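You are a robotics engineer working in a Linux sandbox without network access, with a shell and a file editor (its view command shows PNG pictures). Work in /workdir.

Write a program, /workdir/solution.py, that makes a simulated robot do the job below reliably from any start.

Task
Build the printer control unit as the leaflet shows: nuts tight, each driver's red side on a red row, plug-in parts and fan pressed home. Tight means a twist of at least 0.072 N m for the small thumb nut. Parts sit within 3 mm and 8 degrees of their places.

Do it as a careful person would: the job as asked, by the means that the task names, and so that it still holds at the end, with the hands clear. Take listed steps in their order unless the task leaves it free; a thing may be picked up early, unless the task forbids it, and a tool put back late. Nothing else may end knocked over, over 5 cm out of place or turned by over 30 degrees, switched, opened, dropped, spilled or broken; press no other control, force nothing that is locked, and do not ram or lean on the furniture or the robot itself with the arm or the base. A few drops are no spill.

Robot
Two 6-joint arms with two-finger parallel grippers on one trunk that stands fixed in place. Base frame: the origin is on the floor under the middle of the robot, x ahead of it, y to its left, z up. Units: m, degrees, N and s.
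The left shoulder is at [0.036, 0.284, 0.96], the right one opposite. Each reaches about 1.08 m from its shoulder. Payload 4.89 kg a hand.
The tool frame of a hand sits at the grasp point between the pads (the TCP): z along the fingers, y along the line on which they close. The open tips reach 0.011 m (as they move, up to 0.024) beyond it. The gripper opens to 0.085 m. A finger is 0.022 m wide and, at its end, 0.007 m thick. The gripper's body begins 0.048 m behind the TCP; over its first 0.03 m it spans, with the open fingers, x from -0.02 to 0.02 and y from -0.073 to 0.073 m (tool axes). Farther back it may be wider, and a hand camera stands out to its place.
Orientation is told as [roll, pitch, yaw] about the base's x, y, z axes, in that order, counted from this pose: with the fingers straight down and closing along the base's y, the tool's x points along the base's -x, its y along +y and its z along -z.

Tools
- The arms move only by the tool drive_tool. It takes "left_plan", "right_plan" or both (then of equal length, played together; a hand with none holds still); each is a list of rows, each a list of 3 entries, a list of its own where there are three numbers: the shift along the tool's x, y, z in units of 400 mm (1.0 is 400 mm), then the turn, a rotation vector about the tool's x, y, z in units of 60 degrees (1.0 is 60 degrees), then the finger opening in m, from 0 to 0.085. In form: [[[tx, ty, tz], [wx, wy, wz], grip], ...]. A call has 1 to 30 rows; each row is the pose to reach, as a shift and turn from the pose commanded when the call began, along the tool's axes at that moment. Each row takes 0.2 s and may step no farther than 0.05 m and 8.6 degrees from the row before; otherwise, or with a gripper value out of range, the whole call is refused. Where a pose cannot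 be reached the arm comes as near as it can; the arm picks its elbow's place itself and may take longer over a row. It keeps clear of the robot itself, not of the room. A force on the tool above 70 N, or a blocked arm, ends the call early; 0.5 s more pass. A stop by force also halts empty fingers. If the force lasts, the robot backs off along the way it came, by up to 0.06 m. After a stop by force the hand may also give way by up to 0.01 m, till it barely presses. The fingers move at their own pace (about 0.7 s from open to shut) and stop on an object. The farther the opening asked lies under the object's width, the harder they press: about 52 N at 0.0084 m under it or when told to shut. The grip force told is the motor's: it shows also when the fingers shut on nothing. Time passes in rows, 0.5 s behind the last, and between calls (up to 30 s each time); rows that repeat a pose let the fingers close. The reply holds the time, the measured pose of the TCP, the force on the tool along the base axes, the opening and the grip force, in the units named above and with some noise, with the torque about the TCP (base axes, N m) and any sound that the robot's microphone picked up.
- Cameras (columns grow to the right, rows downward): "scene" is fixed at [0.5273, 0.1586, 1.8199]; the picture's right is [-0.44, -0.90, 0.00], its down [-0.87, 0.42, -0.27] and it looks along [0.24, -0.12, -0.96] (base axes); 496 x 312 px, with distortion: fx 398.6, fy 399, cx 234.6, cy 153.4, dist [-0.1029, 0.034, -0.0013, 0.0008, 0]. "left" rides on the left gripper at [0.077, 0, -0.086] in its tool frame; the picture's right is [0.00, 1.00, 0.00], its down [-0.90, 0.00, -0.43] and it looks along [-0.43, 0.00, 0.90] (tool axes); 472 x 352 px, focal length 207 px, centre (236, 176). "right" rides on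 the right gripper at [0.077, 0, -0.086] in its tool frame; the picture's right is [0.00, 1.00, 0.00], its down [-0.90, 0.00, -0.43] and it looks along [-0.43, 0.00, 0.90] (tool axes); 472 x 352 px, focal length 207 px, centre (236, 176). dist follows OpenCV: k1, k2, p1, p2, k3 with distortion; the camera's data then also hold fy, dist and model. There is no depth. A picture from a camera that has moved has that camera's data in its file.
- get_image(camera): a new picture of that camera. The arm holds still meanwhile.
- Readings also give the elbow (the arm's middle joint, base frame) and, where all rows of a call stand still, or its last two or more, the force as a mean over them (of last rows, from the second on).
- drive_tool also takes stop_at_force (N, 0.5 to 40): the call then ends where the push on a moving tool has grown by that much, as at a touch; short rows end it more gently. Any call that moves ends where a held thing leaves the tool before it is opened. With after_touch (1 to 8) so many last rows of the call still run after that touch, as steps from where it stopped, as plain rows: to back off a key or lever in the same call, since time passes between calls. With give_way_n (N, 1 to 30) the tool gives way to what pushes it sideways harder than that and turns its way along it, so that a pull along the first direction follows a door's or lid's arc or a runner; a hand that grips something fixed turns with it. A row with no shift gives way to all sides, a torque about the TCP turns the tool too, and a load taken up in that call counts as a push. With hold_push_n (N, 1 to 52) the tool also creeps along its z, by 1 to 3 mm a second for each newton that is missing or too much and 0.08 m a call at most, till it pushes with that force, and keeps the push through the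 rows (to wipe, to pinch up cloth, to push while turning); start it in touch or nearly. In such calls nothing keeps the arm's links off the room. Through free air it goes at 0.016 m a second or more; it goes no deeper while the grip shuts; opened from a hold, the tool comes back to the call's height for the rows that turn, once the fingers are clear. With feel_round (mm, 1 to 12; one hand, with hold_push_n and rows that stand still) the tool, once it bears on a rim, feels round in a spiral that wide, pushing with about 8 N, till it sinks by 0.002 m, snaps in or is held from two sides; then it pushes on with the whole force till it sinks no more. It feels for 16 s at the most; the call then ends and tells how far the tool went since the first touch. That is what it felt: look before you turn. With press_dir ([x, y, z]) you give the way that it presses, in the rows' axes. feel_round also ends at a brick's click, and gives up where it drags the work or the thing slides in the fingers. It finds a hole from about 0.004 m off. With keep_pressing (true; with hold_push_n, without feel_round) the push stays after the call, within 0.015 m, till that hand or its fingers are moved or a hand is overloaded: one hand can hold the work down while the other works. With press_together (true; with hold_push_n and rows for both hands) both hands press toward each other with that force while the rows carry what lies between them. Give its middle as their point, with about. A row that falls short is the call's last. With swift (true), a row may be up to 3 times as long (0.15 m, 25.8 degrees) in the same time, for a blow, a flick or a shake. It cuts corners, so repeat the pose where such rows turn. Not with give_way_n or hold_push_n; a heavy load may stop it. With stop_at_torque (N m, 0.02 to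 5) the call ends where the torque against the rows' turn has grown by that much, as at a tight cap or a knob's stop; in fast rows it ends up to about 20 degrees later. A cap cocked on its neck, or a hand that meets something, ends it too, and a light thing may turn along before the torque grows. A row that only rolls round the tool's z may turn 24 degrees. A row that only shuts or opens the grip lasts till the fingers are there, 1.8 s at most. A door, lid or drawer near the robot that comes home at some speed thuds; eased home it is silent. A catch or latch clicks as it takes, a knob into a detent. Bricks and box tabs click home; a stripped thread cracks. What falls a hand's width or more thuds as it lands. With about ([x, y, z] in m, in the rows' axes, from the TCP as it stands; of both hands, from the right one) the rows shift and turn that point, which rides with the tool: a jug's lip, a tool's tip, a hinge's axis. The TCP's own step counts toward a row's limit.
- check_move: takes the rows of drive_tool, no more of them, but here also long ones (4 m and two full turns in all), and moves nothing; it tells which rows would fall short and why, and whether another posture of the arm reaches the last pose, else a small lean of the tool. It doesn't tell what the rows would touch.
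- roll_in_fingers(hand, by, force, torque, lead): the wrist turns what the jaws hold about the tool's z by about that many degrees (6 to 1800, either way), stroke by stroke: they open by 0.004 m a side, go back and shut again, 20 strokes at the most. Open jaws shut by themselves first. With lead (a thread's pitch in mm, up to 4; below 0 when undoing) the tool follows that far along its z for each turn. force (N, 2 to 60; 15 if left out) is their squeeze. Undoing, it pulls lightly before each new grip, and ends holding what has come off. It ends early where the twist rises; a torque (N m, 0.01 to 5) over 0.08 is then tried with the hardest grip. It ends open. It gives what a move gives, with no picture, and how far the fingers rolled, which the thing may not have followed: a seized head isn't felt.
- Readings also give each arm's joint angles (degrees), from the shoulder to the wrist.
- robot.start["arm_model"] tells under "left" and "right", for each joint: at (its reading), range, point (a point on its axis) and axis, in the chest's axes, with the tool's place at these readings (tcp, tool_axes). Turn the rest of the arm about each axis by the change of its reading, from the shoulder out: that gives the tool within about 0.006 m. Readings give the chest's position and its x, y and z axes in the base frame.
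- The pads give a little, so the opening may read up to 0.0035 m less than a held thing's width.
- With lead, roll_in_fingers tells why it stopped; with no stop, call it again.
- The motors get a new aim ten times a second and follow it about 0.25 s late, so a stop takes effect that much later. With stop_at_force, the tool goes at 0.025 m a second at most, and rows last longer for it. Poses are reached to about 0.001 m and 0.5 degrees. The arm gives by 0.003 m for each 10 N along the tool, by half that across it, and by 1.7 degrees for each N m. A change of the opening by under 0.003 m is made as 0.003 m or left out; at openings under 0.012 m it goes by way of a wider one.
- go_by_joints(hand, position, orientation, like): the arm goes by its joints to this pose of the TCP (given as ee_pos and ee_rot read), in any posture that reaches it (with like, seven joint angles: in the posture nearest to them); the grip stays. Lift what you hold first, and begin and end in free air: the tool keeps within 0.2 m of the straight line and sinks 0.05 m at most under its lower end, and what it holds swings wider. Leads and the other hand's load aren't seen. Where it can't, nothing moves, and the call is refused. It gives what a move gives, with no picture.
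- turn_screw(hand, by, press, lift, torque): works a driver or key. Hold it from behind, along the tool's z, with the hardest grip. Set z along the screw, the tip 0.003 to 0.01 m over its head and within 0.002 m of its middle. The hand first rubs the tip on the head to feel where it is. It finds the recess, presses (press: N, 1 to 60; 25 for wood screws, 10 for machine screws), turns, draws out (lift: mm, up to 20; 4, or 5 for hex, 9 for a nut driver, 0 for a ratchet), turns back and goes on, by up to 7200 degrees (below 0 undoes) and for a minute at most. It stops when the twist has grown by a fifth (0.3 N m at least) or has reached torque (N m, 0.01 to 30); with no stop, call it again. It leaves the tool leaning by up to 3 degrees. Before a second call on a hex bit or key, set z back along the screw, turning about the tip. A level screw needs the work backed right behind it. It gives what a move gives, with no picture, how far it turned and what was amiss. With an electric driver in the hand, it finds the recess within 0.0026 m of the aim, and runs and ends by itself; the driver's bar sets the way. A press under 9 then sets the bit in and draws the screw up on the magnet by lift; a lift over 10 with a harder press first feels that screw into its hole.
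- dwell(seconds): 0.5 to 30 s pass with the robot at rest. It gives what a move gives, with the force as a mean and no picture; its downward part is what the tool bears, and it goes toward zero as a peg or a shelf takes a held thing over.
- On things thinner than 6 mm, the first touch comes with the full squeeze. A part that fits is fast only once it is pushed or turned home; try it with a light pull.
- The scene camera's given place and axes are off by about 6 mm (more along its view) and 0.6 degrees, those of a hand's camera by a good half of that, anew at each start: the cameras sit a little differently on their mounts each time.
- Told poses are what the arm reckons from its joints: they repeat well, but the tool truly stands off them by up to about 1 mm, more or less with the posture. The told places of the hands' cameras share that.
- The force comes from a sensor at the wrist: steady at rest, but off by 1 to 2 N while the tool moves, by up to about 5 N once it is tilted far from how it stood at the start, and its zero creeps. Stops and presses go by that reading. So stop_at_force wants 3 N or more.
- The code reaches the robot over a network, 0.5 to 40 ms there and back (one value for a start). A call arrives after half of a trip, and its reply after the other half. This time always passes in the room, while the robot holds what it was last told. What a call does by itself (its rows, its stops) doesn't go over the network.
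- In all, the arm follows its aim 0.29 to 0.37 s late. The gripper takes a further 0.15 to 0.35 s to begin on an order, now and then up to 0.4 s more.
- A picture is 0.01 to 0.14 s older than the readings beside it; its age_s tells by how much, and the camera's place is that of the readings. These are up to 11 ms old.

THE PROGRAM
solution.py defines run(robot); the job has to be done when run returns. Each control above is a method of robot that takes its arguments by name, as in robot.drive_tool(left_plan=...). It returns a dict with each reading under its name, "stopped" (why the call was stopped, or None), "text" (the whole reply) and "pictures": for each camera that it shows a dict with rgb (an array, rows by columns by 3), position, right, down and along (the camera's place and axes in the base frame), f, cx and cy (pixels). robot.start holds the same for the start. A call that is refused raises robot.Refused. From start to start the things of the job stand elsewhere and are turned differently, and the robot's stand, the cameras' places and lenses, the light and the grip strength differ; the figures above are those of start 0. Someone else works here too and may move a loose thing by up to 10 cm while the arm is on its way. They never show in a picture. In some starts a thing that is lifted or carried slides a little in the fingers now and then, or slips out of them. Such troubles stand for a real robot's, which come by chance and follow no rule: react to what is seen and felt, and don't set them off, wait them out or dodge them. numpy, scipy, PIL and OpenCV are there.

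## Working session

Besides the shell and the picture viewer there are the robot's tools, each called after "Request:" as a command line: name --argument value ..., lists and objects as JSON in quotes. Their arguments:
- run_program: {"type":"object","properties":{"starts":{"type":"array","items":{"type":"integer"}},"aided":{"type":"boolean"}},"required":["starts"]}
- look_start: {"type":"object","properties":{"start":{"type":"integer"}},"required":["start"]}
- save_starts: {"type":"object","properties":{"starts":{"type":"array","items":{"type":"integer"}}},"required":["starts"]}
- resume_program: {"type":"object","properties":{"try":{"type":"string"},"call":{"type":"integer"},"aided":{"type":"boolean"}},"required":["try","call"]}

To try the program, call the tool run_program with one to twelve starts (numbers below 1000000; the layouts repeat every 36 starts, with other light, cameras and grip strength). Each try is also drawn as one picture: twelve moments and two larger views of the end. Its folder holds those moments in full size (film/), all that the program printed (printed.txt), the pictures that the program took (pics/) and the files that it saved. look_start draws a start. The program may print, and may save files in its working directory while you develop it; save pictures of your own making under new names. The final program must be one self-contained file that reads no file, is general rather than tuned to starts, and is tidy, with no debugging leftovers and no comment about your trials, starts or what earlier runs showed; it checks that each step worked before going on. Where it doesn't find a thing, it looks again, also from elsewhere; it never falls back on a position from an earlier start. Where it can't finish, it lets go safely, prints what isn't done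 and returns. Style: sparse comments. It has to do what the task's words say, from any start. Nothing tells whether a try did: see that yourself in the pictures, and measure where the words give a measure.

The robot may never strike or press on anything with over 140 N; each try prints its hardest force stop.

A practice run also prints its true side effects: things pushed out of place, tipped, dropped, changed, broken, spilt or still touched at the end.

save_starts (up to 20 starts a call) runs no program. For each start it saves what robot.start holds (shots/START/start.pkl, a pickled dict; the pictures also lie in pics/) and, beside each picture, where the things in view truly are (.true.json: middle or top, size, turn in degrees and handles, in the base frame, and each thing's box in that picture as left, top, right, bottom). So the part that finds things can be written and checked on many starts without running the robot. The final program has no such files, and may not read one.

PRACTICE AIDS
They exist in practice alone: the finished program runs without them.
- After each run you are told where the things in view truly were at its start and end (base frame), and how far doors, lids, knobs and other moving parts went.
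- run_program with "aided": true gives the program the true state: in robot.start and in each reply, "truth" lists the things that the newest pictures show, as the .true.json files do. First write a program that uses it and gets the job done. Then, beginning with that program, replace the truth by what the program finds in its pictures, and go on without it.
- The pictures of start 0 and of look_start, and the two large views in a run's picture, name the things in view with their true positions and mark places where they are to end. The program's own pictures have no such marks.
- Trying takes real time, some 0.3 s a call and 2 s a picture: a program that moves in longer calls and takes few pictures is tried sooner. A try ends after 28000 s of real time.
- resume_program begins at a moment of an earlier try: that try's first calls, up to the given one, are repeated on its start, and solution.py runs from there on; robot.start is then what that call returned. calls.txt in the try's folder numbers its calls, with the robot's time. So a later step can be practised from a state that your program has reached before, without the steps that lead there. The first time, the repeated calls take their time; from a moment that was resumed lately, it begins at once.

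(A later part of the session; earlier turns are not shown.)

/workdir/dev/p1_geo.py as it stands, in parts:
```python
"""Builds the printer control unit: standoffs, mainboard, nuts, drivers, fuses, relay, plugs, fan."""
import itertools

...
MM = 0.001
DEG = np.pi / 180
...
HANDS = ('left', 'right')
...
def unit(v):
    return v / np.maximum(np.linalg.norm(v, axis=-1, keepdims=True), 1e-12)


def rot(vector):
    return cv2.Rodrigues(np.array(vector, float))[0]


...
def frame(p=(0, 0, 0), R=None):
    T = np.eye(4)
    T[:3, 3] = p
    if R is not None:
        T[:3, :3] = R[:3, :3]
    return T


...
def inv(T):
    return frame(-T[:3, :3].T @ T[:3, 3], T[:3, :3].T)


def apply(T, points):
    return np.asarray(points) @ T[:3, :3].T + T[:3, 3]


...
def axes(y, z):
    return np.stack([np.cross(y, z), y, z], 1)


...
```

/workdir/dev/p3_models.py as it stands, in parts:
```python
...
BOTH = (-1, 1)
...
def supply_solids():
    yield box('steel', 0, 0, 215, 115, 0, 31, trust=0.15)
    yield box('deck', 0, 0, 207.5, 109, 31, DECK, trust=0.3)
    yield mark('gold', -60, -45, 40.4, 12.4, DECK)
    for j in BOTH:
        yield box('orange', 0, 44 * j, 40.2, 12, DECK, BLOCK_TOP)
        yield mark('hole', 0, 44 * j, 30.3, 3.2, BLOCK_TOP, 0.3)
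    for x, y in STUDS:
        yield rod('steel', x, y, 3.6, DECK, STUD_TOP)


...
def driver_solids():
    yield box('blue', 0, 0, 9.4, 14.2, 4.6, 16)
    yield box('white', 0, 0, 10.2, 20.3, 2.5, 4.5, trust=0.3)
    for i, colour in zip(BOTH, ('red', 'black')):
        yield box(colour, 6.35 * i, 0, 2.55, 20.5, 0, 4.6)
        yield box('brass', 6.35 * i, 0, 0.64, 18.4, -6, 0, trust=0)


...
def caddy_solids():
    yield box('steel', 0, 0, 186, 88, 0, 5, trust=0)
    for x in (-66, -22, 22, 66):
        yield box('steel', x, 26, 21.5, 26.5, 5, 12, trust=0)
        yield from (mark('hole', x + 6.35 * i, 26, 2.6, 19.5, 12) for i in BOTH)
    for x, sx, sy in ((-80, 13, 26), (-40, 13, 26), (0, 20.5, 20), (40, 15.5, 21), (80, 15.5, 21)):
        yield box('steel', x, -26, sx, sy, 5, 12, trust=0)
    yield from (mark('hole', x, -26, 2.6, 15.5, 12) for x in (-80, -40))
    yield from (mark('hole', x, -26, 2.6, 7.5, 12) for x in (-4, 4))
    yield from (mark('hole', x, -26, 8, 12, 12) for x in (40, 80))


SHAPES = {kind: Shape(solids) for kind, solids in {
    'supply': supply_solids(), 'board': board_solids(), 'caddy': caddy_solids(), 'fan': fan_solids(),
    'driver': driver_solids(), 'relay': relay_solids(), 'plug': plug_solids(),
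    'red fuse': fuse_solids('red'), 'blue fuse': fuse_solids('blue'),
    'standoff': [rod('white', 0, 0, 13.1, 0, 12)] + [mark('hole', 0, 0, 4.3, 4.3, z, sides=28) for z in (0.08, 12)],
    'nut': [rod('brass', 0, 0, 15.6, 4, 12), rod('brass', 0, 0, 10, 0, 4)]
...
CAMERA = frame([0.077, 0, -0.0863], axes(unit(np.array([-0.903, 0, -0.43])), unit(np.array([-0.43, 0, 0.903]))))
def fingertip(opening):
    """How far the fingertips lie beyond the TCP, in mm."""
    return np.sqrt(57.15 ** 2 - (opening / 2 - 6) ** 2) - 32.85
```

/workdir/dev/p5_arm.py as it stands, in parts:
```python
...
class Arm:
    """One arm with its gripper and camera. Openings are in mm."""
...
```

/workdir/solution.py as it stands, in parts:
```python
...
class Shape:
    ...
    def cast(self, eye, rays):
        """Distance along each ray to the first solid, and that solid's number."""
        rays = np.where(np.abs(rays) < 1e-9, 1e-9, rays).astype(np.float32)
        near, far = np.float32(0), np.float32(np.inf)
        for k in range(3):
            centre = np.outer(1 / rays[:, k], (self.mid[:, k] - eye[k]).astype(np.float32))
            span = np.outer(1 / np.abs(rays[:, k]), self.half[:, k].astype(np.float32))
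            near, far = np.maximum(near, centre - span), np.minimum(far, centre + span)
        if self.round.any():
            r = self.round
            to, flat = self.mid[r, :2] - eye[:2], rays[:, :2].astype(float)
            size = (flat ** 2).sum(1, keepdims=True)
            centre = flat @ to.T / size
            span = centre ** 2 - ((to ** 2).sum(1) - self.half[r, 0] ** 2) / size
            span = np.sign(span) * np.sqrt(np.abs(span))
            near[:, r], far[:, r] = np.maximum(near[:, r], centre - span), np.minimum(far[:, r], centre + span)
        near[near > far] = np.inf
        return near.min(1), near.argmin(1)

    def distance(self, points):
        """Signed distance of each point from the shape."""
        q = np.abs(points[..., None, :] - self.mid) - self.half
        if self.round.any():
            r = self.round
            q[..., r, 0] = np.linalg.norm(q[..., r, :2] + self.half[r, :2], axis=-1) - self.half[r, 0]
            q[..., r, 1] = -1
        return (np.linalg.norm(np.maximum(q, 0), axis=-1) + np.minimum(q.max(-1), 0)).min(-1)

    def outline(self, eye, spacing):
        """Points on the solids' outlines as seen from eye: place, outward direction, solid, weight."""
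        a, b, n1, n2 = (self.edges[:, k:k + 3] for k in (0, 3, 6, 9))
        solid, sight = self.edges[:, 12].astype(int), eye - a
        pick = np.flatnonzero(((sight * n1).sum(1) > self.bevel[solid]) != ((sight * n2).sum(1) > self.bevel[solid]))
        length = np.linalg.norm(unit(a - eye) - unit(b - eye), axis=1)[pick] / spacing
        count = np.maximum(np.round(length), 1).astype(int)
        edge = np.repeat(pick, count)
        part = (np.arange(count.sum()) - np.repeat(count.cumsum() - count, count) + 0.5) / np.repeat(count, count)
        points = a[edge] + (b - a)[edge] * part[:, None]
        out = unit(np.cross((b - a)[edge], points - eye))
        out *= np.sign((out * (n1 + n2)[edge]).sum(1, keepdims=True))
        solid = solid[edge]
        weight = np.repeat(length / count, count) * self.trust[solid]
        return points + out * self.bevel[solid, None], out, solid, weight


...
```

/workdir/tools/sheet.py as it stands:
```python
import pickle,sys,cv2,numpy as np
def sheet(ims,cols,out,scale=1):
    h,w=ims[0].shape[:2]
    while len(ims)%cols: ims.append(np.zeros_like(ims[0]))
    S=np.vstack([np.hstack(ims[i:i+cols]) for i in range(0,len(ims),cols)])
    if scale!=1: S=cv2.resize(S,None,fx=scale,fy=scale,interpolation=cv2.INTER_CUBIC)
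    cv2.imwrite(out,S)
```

View /workdir/v/a.png

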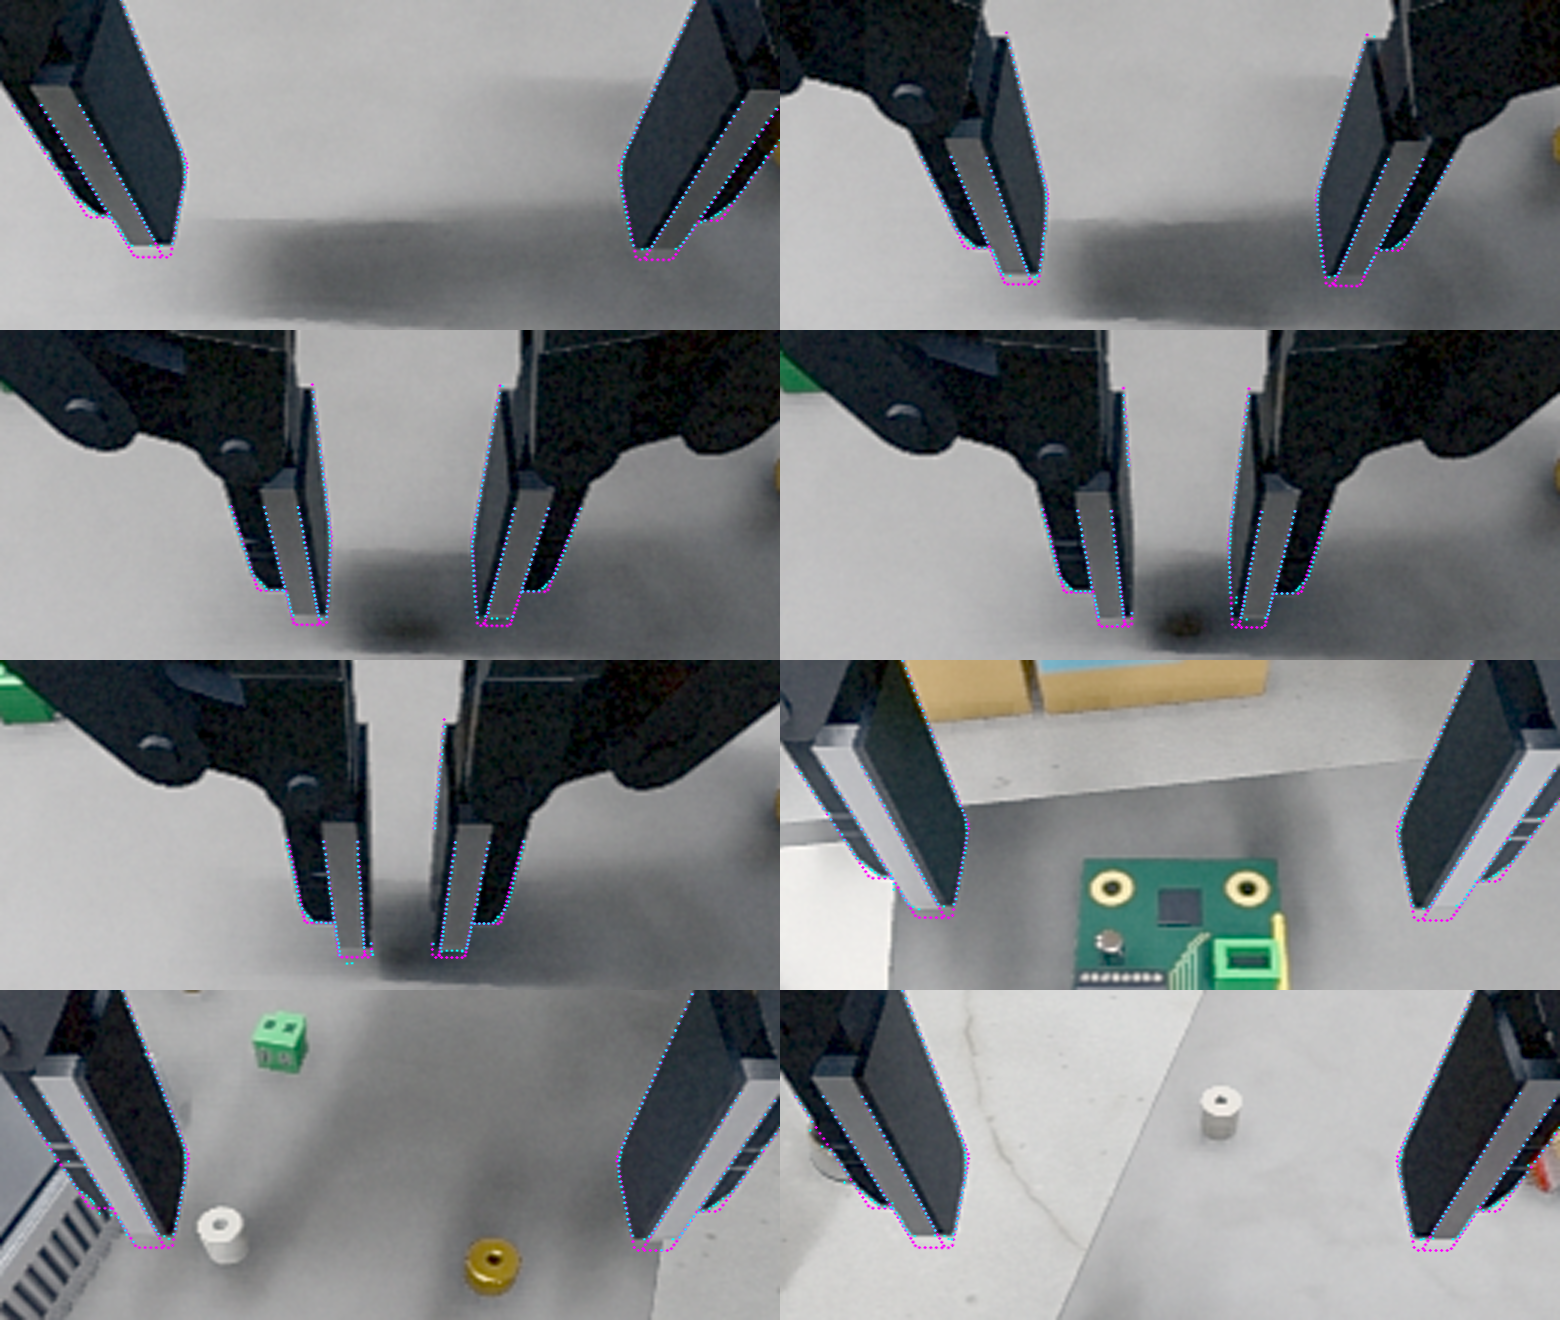

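```bash
cd /workdir && cat > dev/p2_shape.py <<'E'
# ---------------------------------------------------------------- shapes

SIGNS = ('red', 'blue', 'green', 'warm', 'orange', 'bright', 'dark', 'odd')
COLOURS = {  # typical look, the sign in a picture that speaks for it, and how strongly
    'table': ((125, 125, 125), 'odd', 0), 'case': ((124, 124, 124), 'odd', 0), 'deck': ((85, 85, 85), 'odd', 0),
    'red': ((200, 50, 55), 'red', 1), 'blue': ((40, 95, 200), 'blue', 1), 'green': ((60, 190, 100), 'green', 1),
    'yellow': ((215, 185, 45), 'warm', 1), 'brass': ((170, 125, 35), 'warm', 1), 'pins': ((170, 125, 35), 'warm', 0.4),
    'gold': ((220, 205, 130), 'warm', 1), 'orange': ((215, 110, 45), 'orange', 1), 'pcb': ((30, 90, 70), 'green', 0.2),
    'white': ((225, 225, 225), 'bright', 1), 'pale': ((200, 200, 200), 'odd', 0), 'steel': ((125, 125, 125), 'odd', 0.4),
    'black': ((40, 40, 40), 'dark', 0.4), 'hole': ((15, 15, 15), 'dark', 0.6)}
TINT = {name: i for i, name in enumerate(COLOURS)}
SIGN_OF = np.array([SIGNS.index(sign) for _, sign, _ in COLOURS.values()])
SAY_OF = np.array([say for _, _, say in COLOURS.values()], np.float32)


def box(colour, x, y, sx, sy, z0, z1, bevel=0.0, trust=1.0, sides=4):
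    return TINT[colour], (x - sx / 2, y - sy / 2, z0), (x + sx / 2, y + sy / 2, z1), bevel, trust, sides


def rod(colour, x, y, d, z0, z1, trust=1.0):
    return box(colour, x, y, d, d, z0, z1, trust=trust, sides=28)


def sphere(count):
    z, turn = np.linspace(-1, 1, 2 * count + 1)[1::2], np.arange(count) * np.pi * (3 - 5 ** 0.5)
    return np.stack([np.sqrt(1 - z * z) * np.cos(turn), np.sqrt(1 - z * z) * np.sin(turn), z], 1)


DIRECTIONS = sphere(240)


class Shape:
    """Boxes and upright cylinders, given in mm. trust tells how well a solid's outline shows."""

    def __init__(self, solids):
        self.solids = list(solids)
        self.tint, lo, hi, bevel, self.trust, sides = (np.array(c) for c in zip(*self.solids))
        self.round, self.bevel = sides > 4, bevel * MM
        self.mid, self.half = (lo + hi) / 2 * MM, (hi - lo) / 2 * MM
        self.centre = (lo.min(0) + hi.max(0)) / 2 * MM
        edges = []
        for i, n in enumerate(sides):
            half, a = self.half[i] - self.bevel[i], np.arange(n) * 2 * np.pi / n
            normal = np.stack([np.cos(a), np.sin(a), 0 * a], 1)
            after = np.roll(normal, -1, 0)
            ring = self.mid[i] + (normal + after) / (1 + np.cos(2 * np.pi / n)) * half
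            before, up, ups = np.roll(ring, 1, 0), Z * half[2], np.tile(Z, (n, 1))
            for group in ((ring - up, ring + up, normal, after), (before + up, ring + up, normal, ups),
                          (before - up, ring - up, normal, -ups)):
                edges.append(np.hstack(group + (np.full((n, 1), i),)))
        edges = np.vstack(edges)
        self.corners, self.edges = edges[:, :3], edges[self.trust[edges[:, 12].astype(int)] > 0]
        self.radius = np.linalg.norm(self.corners - self.centre, axis=1).max() + bevel.max() * MM

    def cast(self, eye, rays):
        """Distance along each ray to the first solid, and that solid's number."""
        rays = np.where(np.abs(rays) < 1e-9, 1e-9, rays).astype(np.float32)
        near, far = np.float32(0), np.float32(np.inf)
        for k in range(3):
            centre = np.outer(1 / rays[:, k], (self.mid[:, k] - eye[k]).astype(np.float32))
            span = np.outer(1 / np.abs(rays[:, k]), self.half[:, k].astype(np.float32))
            near, far = np.maximum(near, centre - span), np.minimum(far, centre + span)
        if self.round.any():
            r = self.round
            to, flat = self.mid[r, :2] - eye[:2], rays[:, :2].astype(float)
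            size = (flat ** 2).sum(1, keepdims=True)
            centre = flat @ to.T / size
            span = centre ** 2 - ((to ** 2).sum(1) - self.half[r, 0] ** 2) / size
            span = np.sign(span) * np.sqrt(np.abs(span))
            near[:, r], far[:, r] = np.maximum(near[:, r], centre - span), np.minimum(far[:, r], centre + span)
        near[near > far] = np.inf
        return near.min(1), near.argmin(1)

    def distance(self, points):
        """Signed distance of each point from the shape."""
        q = np.abs(points[..., None, :] - self.mid) - self.half
        if self.round.any():
            r = self.round
            q[..., r, 0] = np.linalg.norm(q[..., r, :2] + self.half[r, :2], axis=-1) - self.half[r, 0]
            q[..., r, 1] = -1
        return (np.linalg.norm(np.maximum(q, 0), axis=-1) + np.minimum(q.max(-1), 0)).min(-1)

    def outline(self, eye, spacing):
        """Points on the solids' outlines as seen from eye: place, outward direction, solid, weight."""
        a, b, n1, n2 = (self.edges[:, k:k + 3] for k in (0, 3, 6, 9))
        solid, sight = self.edges[:, 12].astype(int), eye - a
        pick = np.flatnonzero(((sight * n1).sum(1) > self.bevel[solid]) != ((sight * n2).sum(1) > self.bevel[solid]))
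        length = np.linalg.norm(unit(a - eye) - unit(b - eye), axis=1)[pick] / spacing
        count = np.maximum(np.round(length), 1).astype(int)
        edge = np.repeat(pick, count)
        part = (np.arange(count.sum()) - np.repeat(count.cumsum() - count, count) + 0.5) / np.repeat(count, count)
        points = a[edge] + (b - a)[edge] * part[:, None]
        out = unit(np.cross((b - a)[edge], points - eye))
        out *= np.sign((out * (n1 + n2)[edge]).sum(1, keepdims=True))
        solid = solid[edge]
        weight = np.repeat(length / count, count) * self.trust[solid]
        return points + out * self.bevel[solid, None], out, solid, weight

    def patches(self, spacing):
        """The open surface in small patches: middles, normals, areas in mm2 and solids."""
        groups = []
        for i, (mid, half) in enumerate(zip(self.mid, self.half)):
            ticks = [(np.arange(n) + 0.5) * 2 / n - 1 for n in np.ceil(2 * half / spacing).astype(int)]
            for k, side in itertools.product((2,) if self.round[i] else range(3), (-1, 1)):
                grid = np.array(list(itertools.product(*ticks[:k], [side], *ticks[k + 1:])))
                area = 4 * half.prod() / half[k] / len(grid)
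                grid = grid[(np.linalg.norm(grid[:, :2], axis=1) < 1) | ~self.round[i]]
                groups.append((mid + grid * half, np.eye(3)[k] * side, area, i))
            if self.round[i]:
                count = 3 * len(ticks[0])
                grid = np.array([(np.cos(a), np.sin(a), z) for a in np.arange(count) * 2 * np.pi / count for z in ticks[2]])
                groups.append((mid + grid * half, grid * (1, 1, 0), 4 * np.pi * half[0] * half[2] / len(grid), i))
        table = np.vstack([np.hstack([p, np.broadcast_to(n, p.shape), np.tile((area / MM ** 2, i), (len(p), 1))])
                           for p, n, area, i in groups])
        table = table[(self.distance(table[:, :3] + table[:, 3:6] * 1e-5) > 0) & (table[:, 6] > 0.5)]
        return table[:, :3], table[:, 3:6], table[:, 6], table[:, 7].astype(int)

    @functools.cached_property
    def skin(self):
        """The patches of telling colours: middles, normals, signs, and what each counts from each direction."""
        points, normals, area, solid = self.patches(np.clip(self.radius / 9, 1.6 * MM, 4.5 * MM))
        say = SAY_OF[self.tint[solid]] * area
        points, normals, sign, say = (a[say > 0] for a in (points, normals, SIGN_OF[self.tint[solid]], say))
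        counts = []
        for direction in DIRECTIONS:
            eye = self.centre + direction * 0.8
            visible = self.cast(eye, unit(points - eye))[0] > np.linalg.norm(points - eye, axis=1) - 0.1 * MM
            counts.append(say * visible * np.maximum(normals @ direction, 0))
        return points.astype(np.float32), normals.astype(np.float32), sign, np.array(counts, np.float32)


E
sed -i 's/^import itertools/import functools\nimport itertools/' dev/p1_geo.py
python3 - <<'E'
s=open('/workdir/dev/p3_models.py').read()
s=s.replace("box('steel', 0, 0, 215","box('case', 0, 0, 215").replace("box('steel', 0, 0, 186","box('case', 0, 0, 186").replace("box('steel', x, 26","box('case', x, 26").replace("box('steel', x, -26","box('case', x, -26")
s=s.replace("box('white', 0, 0, 10.2","box('pale', 0, 0, 10.2").replace("box('brass', 6.35 * i","box('pins', 6.35 * i")
s+='''@functools.lru_cache(maxsize=200)
def gripper(opening):
    """The hand in its tool frame: rubber, plate and backing of each finger, the links, the body, the camera."""
    g, tip, solids = opening / 2, fingertip(opening) - 0.4, []
    reach = np.linspace(g + 30, 63 + g / 4, 3)
    for j in BOTH:
        solids += [box('black', 0, j * (g + 0.65), 22, 1.3, tip - 37.5, tip),
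                   box('steel', 0, j * (g + 3.9), 22, 5.2, tip - 37.5, tip),
                   box('black', 0, j * (g + 9.65), 15, 6.3, tip - 37.5, tip - 6.8, trust=0.4),
                   box('black', 0, j * (g + 9), 28, 20, tip - 48, tip - 37.5, trust=0)]
        inner = np.linspace(g - 1, min(g, 14) + 5, 3)
        solids += [box('black', 0, j * (a + b) / 2, 39, b - a, tip - 62 - 19 * k, tip - 42 - 19 * k, trust=0)
                   for k, (a, b) in enumerate(zip(inner, reach))]
    return Shape(solids + [box('black', 0, 0, 44, 72, -80, -48, trust=0), box('black', 0, 0, 44, 130, -100, -75, trust=0),
                           rod('black', 0, 0, 84, -290, -80, trust=0), box('black', 66, 0, 56, 32, -125, -91, trust=0)])


'''
open('/workdir/dev/p3_models.py','w').write(s)
E
cat > dev/p4_vision.py <<'E'
# ---------------------------------------------------------------- seeing

OPPONENT = np.array([[0.3, 0.59, 0.11], [0.7, -0.7, 0], [0.4, 0.4, -0.8]], np.float32)
HUES = {'red': (357, 14), 'blue': (218, 22), 'green': (143, 32), 'warm': (47, 15), 'orange': (23, 10)}


def edge_channels():
    """For each pair of inner and outer colour, the mix of channels that steps down across their edge."""
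    value = np.array([look for look, _, _ in COLOURS.values()], np.float32) @ OPPONENT.T
    step = value[:, None] - value[None]
    coloured = np.linalg.norm(step[..., 1:], axis=-1) > 30
    coloured[TINT['hole']] = coloured[:, TINT['hole']] = False
    channel = unit(step * np.where(coloured[..., None], (0.15, 1, 1), (1, 0, 0)))
    unsigned = ~coloured & (np.abs(step[..., 0]) < 50)
    channel[unsigned] = (1, 0, 0)
    return channel, unsigned


CHANNEL, UNSIGNED = edge_channels()


def ramp(value, low, high):
    return np.clip((value - low) / (high - low), 0, 1)


def neutral(rgb):
    """The picture with its commonest tint made grey."""
    some = rgb[::4, ::4].reshape(-1, 3)
    some = some[(some.min(1) > 45) & (some.max(1) < 245)]
    cast, ratio = np.zeros(3), np.log(some / some.mean(1, keepdims=True))
    for width in (0.25, 0.12, 0.06, 0.04):
        grey = np.linalg.norm(ratio - cast, axis=1) < width
        cast = np.median(ratio[grey], 0) if grey.sum() > 50 else cast
    return rgb * np.exp(-cast).astype(np.float32)


class View:
    """A picture from a hand's camera."""

    def __init__(self, picture, arm):
        self.rgb = neutral(picture['rgb'].astype(np.float32))
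        self.image = self.rgb @ OPPONENT.T
        self.f, self.centre = picture['f'], np.array([picture['cx'], picture['cy']]) - 0.5
        self.size = np.array(self.rgb.shape[1::-1])
        told = Rotation.from_matrix(np.stack([picture[k] for k in ('right', 'down', 'along')], 1)).as_matrix()
        self.arm, self.tool = arm, frame(arm.pose[:3, 3], told @ CAMERA[:3, :3].T)
        self.gripper = gripper(round(max(arm.width, 0), 1))

    @property
    def pose(self):
        return self.tool @ self.arm.mount

    def pixels(self, points):
        """Picture coordinates of points in the camera's frame."""
        return self.centre + self.f * points[..., :2] / np.maximum(points[..., 2:], 1e-3)

    def project(self, points):
        return self.pixels(apply(inv(self.pose), points))

    def rays(self, uv):
        return unit(np.concatenate([(uv - self.centre) / self.f, np.ones_like(uv[..., :1], float)], -1))

    def on_plane(self, uv, z):
        pose = self.pose
        ray = self.rays(np.asarray(uv, float)) @ pose[:3, :3].T
        return pose[:3, 3] + ray * (np.expand_dims(z, -1) - pose[2, 3]) / np.minimum(ray[..., 2:], -1e-3)

    def within(self, uv, margin=2):
        return ((uv >= margin) & (uv <= self.size - 1 - margin)).all(-1)

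    @staticmethod
    def sample(image, uv):
        uv = uv.astype(np.float32)
        return cv2.remap(image, uv[..., 0], uv[..., 1], cv2.INTER_LINEAR)

    def covered(self, things):
        """Mask of the pixels that these shapes, posed in the base frame, fill."""
        uv = np.mgrid[1:self.size[1]:3, 1:self.size[0]:3][::-1].transpose(1, 2, 0)
        depth = first_hit([(shape, inv(self.pose) @ T) for shape, T in things], self.rays(uv.reshape(-1, 2)))[0]
        mask = np.isfinite(depth).reshape(uv.shape[:2]).repeat(3, 0).repeat(3, 1)
        return np.pad(mask, (0, 2), 'edge')[:self.size[1], :self.size[0]].astype(np.uint8)

    @functools.cached_property
    def free(self):
        """Mask of the pixels that the hand leaves free."""
        return (1 - self.covered([(self.gripper, self.tool)])).astype(np.float32)

    @functools.cached_property
    def signs(self):
        """For each of SIGNS, how much each pixel shows it, from 0 to 1."""
        hue, saturation, value = cv2.split(cv2.cvtColor(cv2.GaussianBlur(self.rgb, (0, 0), 0.6), cv2.COLOR_RGB2HSV))
        vivid = ramp(saturation * value / (value + 30), 0.13, 0.33)
        maps = [vivid * ramp(np.abs((hue - middle + 180) % 360 - 180), half + 4, half - 3) for middle, half in HUES.values()]
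        light = self.image[..., 0]
        filled = np.where(self.free > 0, light, np.median(light[self.free > 0]))
        ground = cv2.medianBlur(np.clip(filled, 0, 255).astype(np.uint8), 51).astype(np.float32)
        bright = ramp((light - ground) / (275 - ground), 0.15, 0.45) * (1 - vivid)
        dark = ramp(1 - light / (ground + 1), 0.15, 0.5)
        odd = ramp(np.abs(light - ground) / (ground + 20), 0.03, 0.25) * (1 - vivid)
        return np.array(maps + [bright, dark, odd], np.float32) * self.free

    def blobs(self, sign):
        """Patches that show a sign: the pixels of each."""
        mask = (self.signs[SIGNS.index(sign)] > 0.5).astype(np.uint8)
        mask = cv2.morphologyEx(mask, cv2.MORPH_CLOSE, np.ones((3, 3), np.uint8))
        count, labels, stats, _ = cv2.connectedComponentsWithStats(mask)
        return [np.argwhere(labels == k)[:, ::-1] for k in range(1, count) if stats[k, 4] >= 12]

    def shows(self, point, radius=0.0):
        """Whether a ball lies in the free part of the picture."""
        seen = apply(inv(self.pose), point) + radius * np.array([(0, 0, 0), X, -X, Y, -Y])
        uv = self.pixels(seen)
        return bool(self.within(uv).all() and self.sample(self.free, uv[None]).min() > 0.5)


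def first_hit(things, rays):
    """Depth and colour that rays from the camera meet; things are (shape, pose in the camera)."""
    depth, tint = np.full(len(rays), np.inf), np.zeros(len(rays), int)
    for shape, T in things:
        centre = apply(T, shape.centre)
        some = np.flatnonzero(centre @ centre - (rays @ centre) ** 2 < shape.radius ** 2)
        if len(some):
            d, solid = shape.cast(inv(T)[:3, 3], rays[some] @ T[:3, :3])
            nearer = d < depth[some]
            depth[some[nearer]], tint[some[nearer]] = d[nearer], shape.tint[solid[nearer]]
    return depth, tint


def skin_counts(shape, poses, view):
    """What each patch of the shape's skin counts in this view, for each pose."""
    _, normals, sign, counts = shape.skin
    sight = np.einsum('nij,ni->nj', poses[:, :3, :3], view.pose[:3, 3] - poses[:, :3, 3]) - shape.centre
    counts, bright = counts[(sight @ DIRECTIONS.T).argmax(1)], sign == SIGNS.index('bright')
    counts[:, bright] *= ramp(poses[:, 2, :3] @ normals[bright].T, 0.1, 0.5)
    return counts


def agreement(shape, poses, views):
    """For each pose, the area in mm2 whose colour agrees less the area where it doesn't, and their sum."""
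    points, _, sign, _ = shape.skin
    score, area = np.zeros((2, len(poses)))
    for view in views:
        T = (inv(view.pose) @ poses).astype(np.float32)
        seen = T[:, :3, :3] @ points.T + T[:, :3, 3:]
        scale = np.float32(view.f) / np.maximum(seen[:, 2], np.float32(1e-3))
        u, v = (seen[:, k] * scale + np.float32(view.centre[k]) for k in (0, 1))
        counts = skin_counts(shape, poses, view) * cv2.remap(view.free, u, v, cv2.INTER_NEAREST)
        rows = np.clip(v, 0, view.size[1] - 1) + sign * view.size[1]
        shown = cv2.remap(view.signs.reshape(-1, view.size[0]), u, rows.astype(np.float32), cv2.INTER_LINEAR)
        score, area = score + (counts * (2 * shown - 1)).sum(1), area + counts.sum(1)
    return score, area


def climb(shape, T, views, spreads, rounds=5, count=48):
    """Random search round a pose for the best agreement; spreads are in mm and degrees."""
    spreads, random = np.array(spreads) * np.repeat((MM, DEG), 3), np.random.default_rng(1)
    for scale in 0.65 ** np.arange(rounds):
        steps = random.normal(size=(count, 6)) * spreads * scale
        steps[0] = 0
        poses = np.tile(T, (count, 1, 1))
        poses[:, :3, :3] = Rotation.from_rotvec(steps[:, 3:]).as_matrix() @ T[:3, :3]
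        poses[:, :3, 3] = apply(T, shape.centre) + steps[:, :3] - poses[:, :3, :3] @ shape.centre
        score, area = agreement(shape, poses, views)
        T = poses[score.argmax()]
    return T, score.max(), score.max() / max(area[score.argmax()], 1)


def find_edges(view, shape, T, others, reach):
    """Looks for the shape's outline within reach pixels of where the pose T (in the camera) puts it."""
    points, out, solid, weight = shape.outline(inv(T)[:3, 3], (1.6 if shape.radius < 0.04 else 3) / view.f)
    seen = apply(T, points)
    uv = view.pixels(seen)
    normal = unit(view.pixels(apply(T, points + out * 1e-4)) - uv)
    keep = view.within(uv, reach + 2) & (seen[:, 2] > 0.02)
    points, solid, weight, seen, uv, normal = (a[keep] for a in (points, solid, weight, seen, uv, normal))
    things, distance, inner = [(shape, T)] + others, np.linalg.norm(seen, axis=1), shape.tint[solid]
    depth_in, tint_in = first_hit(things, view.rays(uv - normal * 0.7))
    depth_out, outer = first_hit(things, view.rays(uv + normal * 1.0))
    keep = (tint_in == inner) & (outer != inner) & (depth_out > distance - 3 * MM) & (depth_in > distance - 6 * MM)
    if shape is not view.gripper:
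        for side in BOTH:
            keep &= np.isinf(first_hit([(view.gripper, inv(view.arm.mount))], view.rays(uv + normal * side))[0])
    points, weight, uv, normal, inner, outer = (a[keep] for a in (points, weight, uv, normal, inner, outer))
    if not len(points):
        return points, uv, normal, weight, weight
    offsets = np.arange(-reach - 2, reach + 2.1, 0.5)
    profile = view.sample(view.image, uv[:, None] + normal[:, None] * offsets[:, None])
    profile = (profile * CHANNEL[inner, outer][:, None]).sum(-1).astype(np.float32)
    slope = cv2.filter2D(profile, -1, np.array([[0.1, 0.25, 0.2, 0, -0.2, -0.25, -0.1]], np.float32))
    slope = np.where(UNSIGNED[inner, outer][:, None], np.abs(slope), slope)
    left, mid, right = slope[:, 2:-4], slope[:, 3:-3], slope[:, 4:-2]
    score = np.where((mid >= left) & (mid > right), mid, 0) * np.exp(-(offsets[3:-3] / reach) ** 2)
    best, row = score.argmax(1), np.arange(len(points))
    left, mid, right = left[row, best], mid[row, best], right[row, best]
    offset = offsets[3:-3][best] + 0.25 * (right - left) / np.maximum(2 * mid - left - right, 1e-6)
    strength = np.where(score[row, best] > 0, mid, 0)
    offset = np.where(strength > 0, offset, 0)
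    return points, uv + normal * offset[:, None], normal, weight, strength ** 2 / (strength ** 2 + 6 ** 2)


class Fit:
    """Least squares on outlines.

    Each term is (view, shape, pose in that camera as a function of x, other things in the base frame).
    x has a zero-mean prior with the given spreads. quality is the share of the outline that was found.
    """

    def __init__(self, terms, spreads, reaches):
        def errors(x):
            return np.concatenate([((view.pixels(apply(pose(x), f[0])) - f[1]) * f[2]).sum(1)
                                   for (view, _, pose, _), f in zip(terms, found)])

        x = np.zeros(len(spreads))
        for reach in reaches:
            found = [find_edges(view, shape, pose(x), [(s, inv(view.pose) @ T) for s, T in others], reach)
                     for view, shape, pose, others in terms]
            weight, clear = (np.concatenate([f[k] for f in found]) for k in (3, 4))
            error, step = errors(x), np.zeros(len(x))
            J = np.stack([(errors(x + change * 1e-3) - error) / 1e-3 for change in np.diag(spreads)], 1)
            for scale in reach * np.array([1, 0.6, 0.4, 0.3, 0.25]):
                w = weight * clear / (1 + ((error + J @ step) / scale) ** 2) ** 2
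                step = -np.linalg.solve(J.T @ (J * w[:, None]) + np.eye(len(x)), J.T @ (w * error) + x / spreads)
            x = x + step * spreads
        self.x, self.support = x, (weight * clear * np.exp(-errors(x) ** 2 / 0.8)).sum()
        self.quality = self.support / max(weight.sum(), 10)


def refine(shape, T, views, spreads, others=(), pivot=None, reaches=(4, 2.5, 2)):
    """Fits a pose to the outline. spreads, in mm and degrees, count along and about the pivot's axes."""
    pivot = frame(apply(T, shape.centre)) if pivot is None else pivot
    rest = inv(pivot) @ T

    def moved(start):
        return lambda x: start @ frame(x[:3], rot(x[3:])) @ rest

    fit = Fit([(view, shape, moved(inv(view.pose) @ pivot), others) for view in views],
              np.array(spreads) * np.repeat((MM, DEG), 3), reaches)
    fit.pose = moved(pivot)(fit.x)
    return fit


E
cat > tools/lib.py <<'E'
import sys,pickle,glob,time
sys.path.insert(0,'/workdir/tools')
from sheet import sheet
for _f in sorted(glob.glob('/workdir/dev/p[1-8]_*.py')): exec(compile(open(_f).read(),_f,'exec'),globals())
np.set_printoptions(precision=4,suppress=True,linewidth=200)
def load(path):
    L=pickle.load(open(path,'rb')); rd={}; rd.update(L[0]['state']); arms={h:Arm(None,h,rd) for h in HANDS}; views=[]; truth=[]
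    for p in L:
        rd.update(p['state']); v=View(p,arms[p['hand']]); v.meta=p; views.append(v)
        tr=p.get('truth') or []
        for t in tr['things'] if isinstance(tr,dict) else tr:
            if not any(u['name']==t['name'] and u['centre']==t['centre'] for u in truth): truth.append(t)
    return arms,views,truth
def overlay(view,things,c=None,half=60,s=4,gain=1.3,found=True,flip=True):
    """things: (shape, pose in base)"""
    things=[(sh,inv(view.pose)@T) for sh,T in things]
    if c is None: c=view.pixels(apply(things[0][1],things[0][0].centre))
    hx,hy=(half,half) if np.isscalar(half) else half
    o=np.round(c).astype(int)-(hx,hy); o=np.clip(o,-300,450)
    a=cv2.copyMakeBorder(np.clip(view.rgb,0,255),500,500,500,500,0)[o[1]+500:o[1]+500+2*hy,o[0]+500:o[0]+500+2*hx,::-1]
    a=(255*(a/255.)**(1/gain)).astype(np.uint8)
    a=np.ascontiguousarray(cv2.resize(a,None,fx=s,fy=s,interpolation=cv2.INTER_CUBIC))
    for i,(sh,T) in enumerate(things):
        P,uv,n,w,cl=find_edges(view,sh,T,things[:i]+things[i+1:],2)
        if not len(P): continue
        for q,r,k in zip(view.pixels(apply(T,P)),uv,cl):
            cv2.circle(a,tuple(np.round(((q-o+0.5)*s-0.5)*16).astype(int)),14,(255,0,255),-1,cv2.LINE_AA,4)
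            if found and k>0.3: cv2.circle(a,tuple(np.round(((r-o+0.5)*s-0.5)*16).astype(int)),10,(255,255,0),-1,cv2.LINE_AA,4)
    return np.ascontiguousarray(a[::-1,::-1]) if flip else a
def signmap(v):
    col=np.array([(0,0,255),(255,80,0),(0,255,0),(0,255,255),(0,120,255),(255,255,255),(90,0,90)],np.float32)
    a=np.einsum('khw,kc->hwc',v.signs[:7],col)+(1-v.free)[...,None]*60
    return np.ascontiguousarray(np.clip(a,0,255).astype(np.uint8)[::-1,::-1])
def raw(v): return np.ascontiguousarray(np.clip(v.rgb,0,255).astype(np.uint8)[::-1,::-1,::-1])
E
python3 - <<'E'
exec(open('/workdir/tools/lib.py').read())
ims=[]
for s,i in [(9,0),(2,4),(3,5),(4,1),(7,11),(10,4)]:
    arms,views,truth=load(f'runs/008_start{s}/log.pkl'); v=views[i]; t=time.time(); ims+=[raw(v),signmap(v)]; print(time.time()-t)
sheet(ims,4,'v/a.png',0.85)
for k,sh in SHAPES.items():
    t=time.time(); print(k,len(sh.skin[0]),round(time.time()-t,2))
E
```

```text
0.038788795471191406
0.02817225456237793
0.02835226058959961
0.026215791702270508
0.027714967727661133
0.026374340057373047
supply 241 0.05
board 1643 0.17
caddy 64 0.03
fan 1051 0.06
driver 772 0.05
relay 640 0.04
plug 604 0.04
red fuse 462 0.04
blue fuse 462 0.03
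standoff 354 0.04
nut 383 0.04
```

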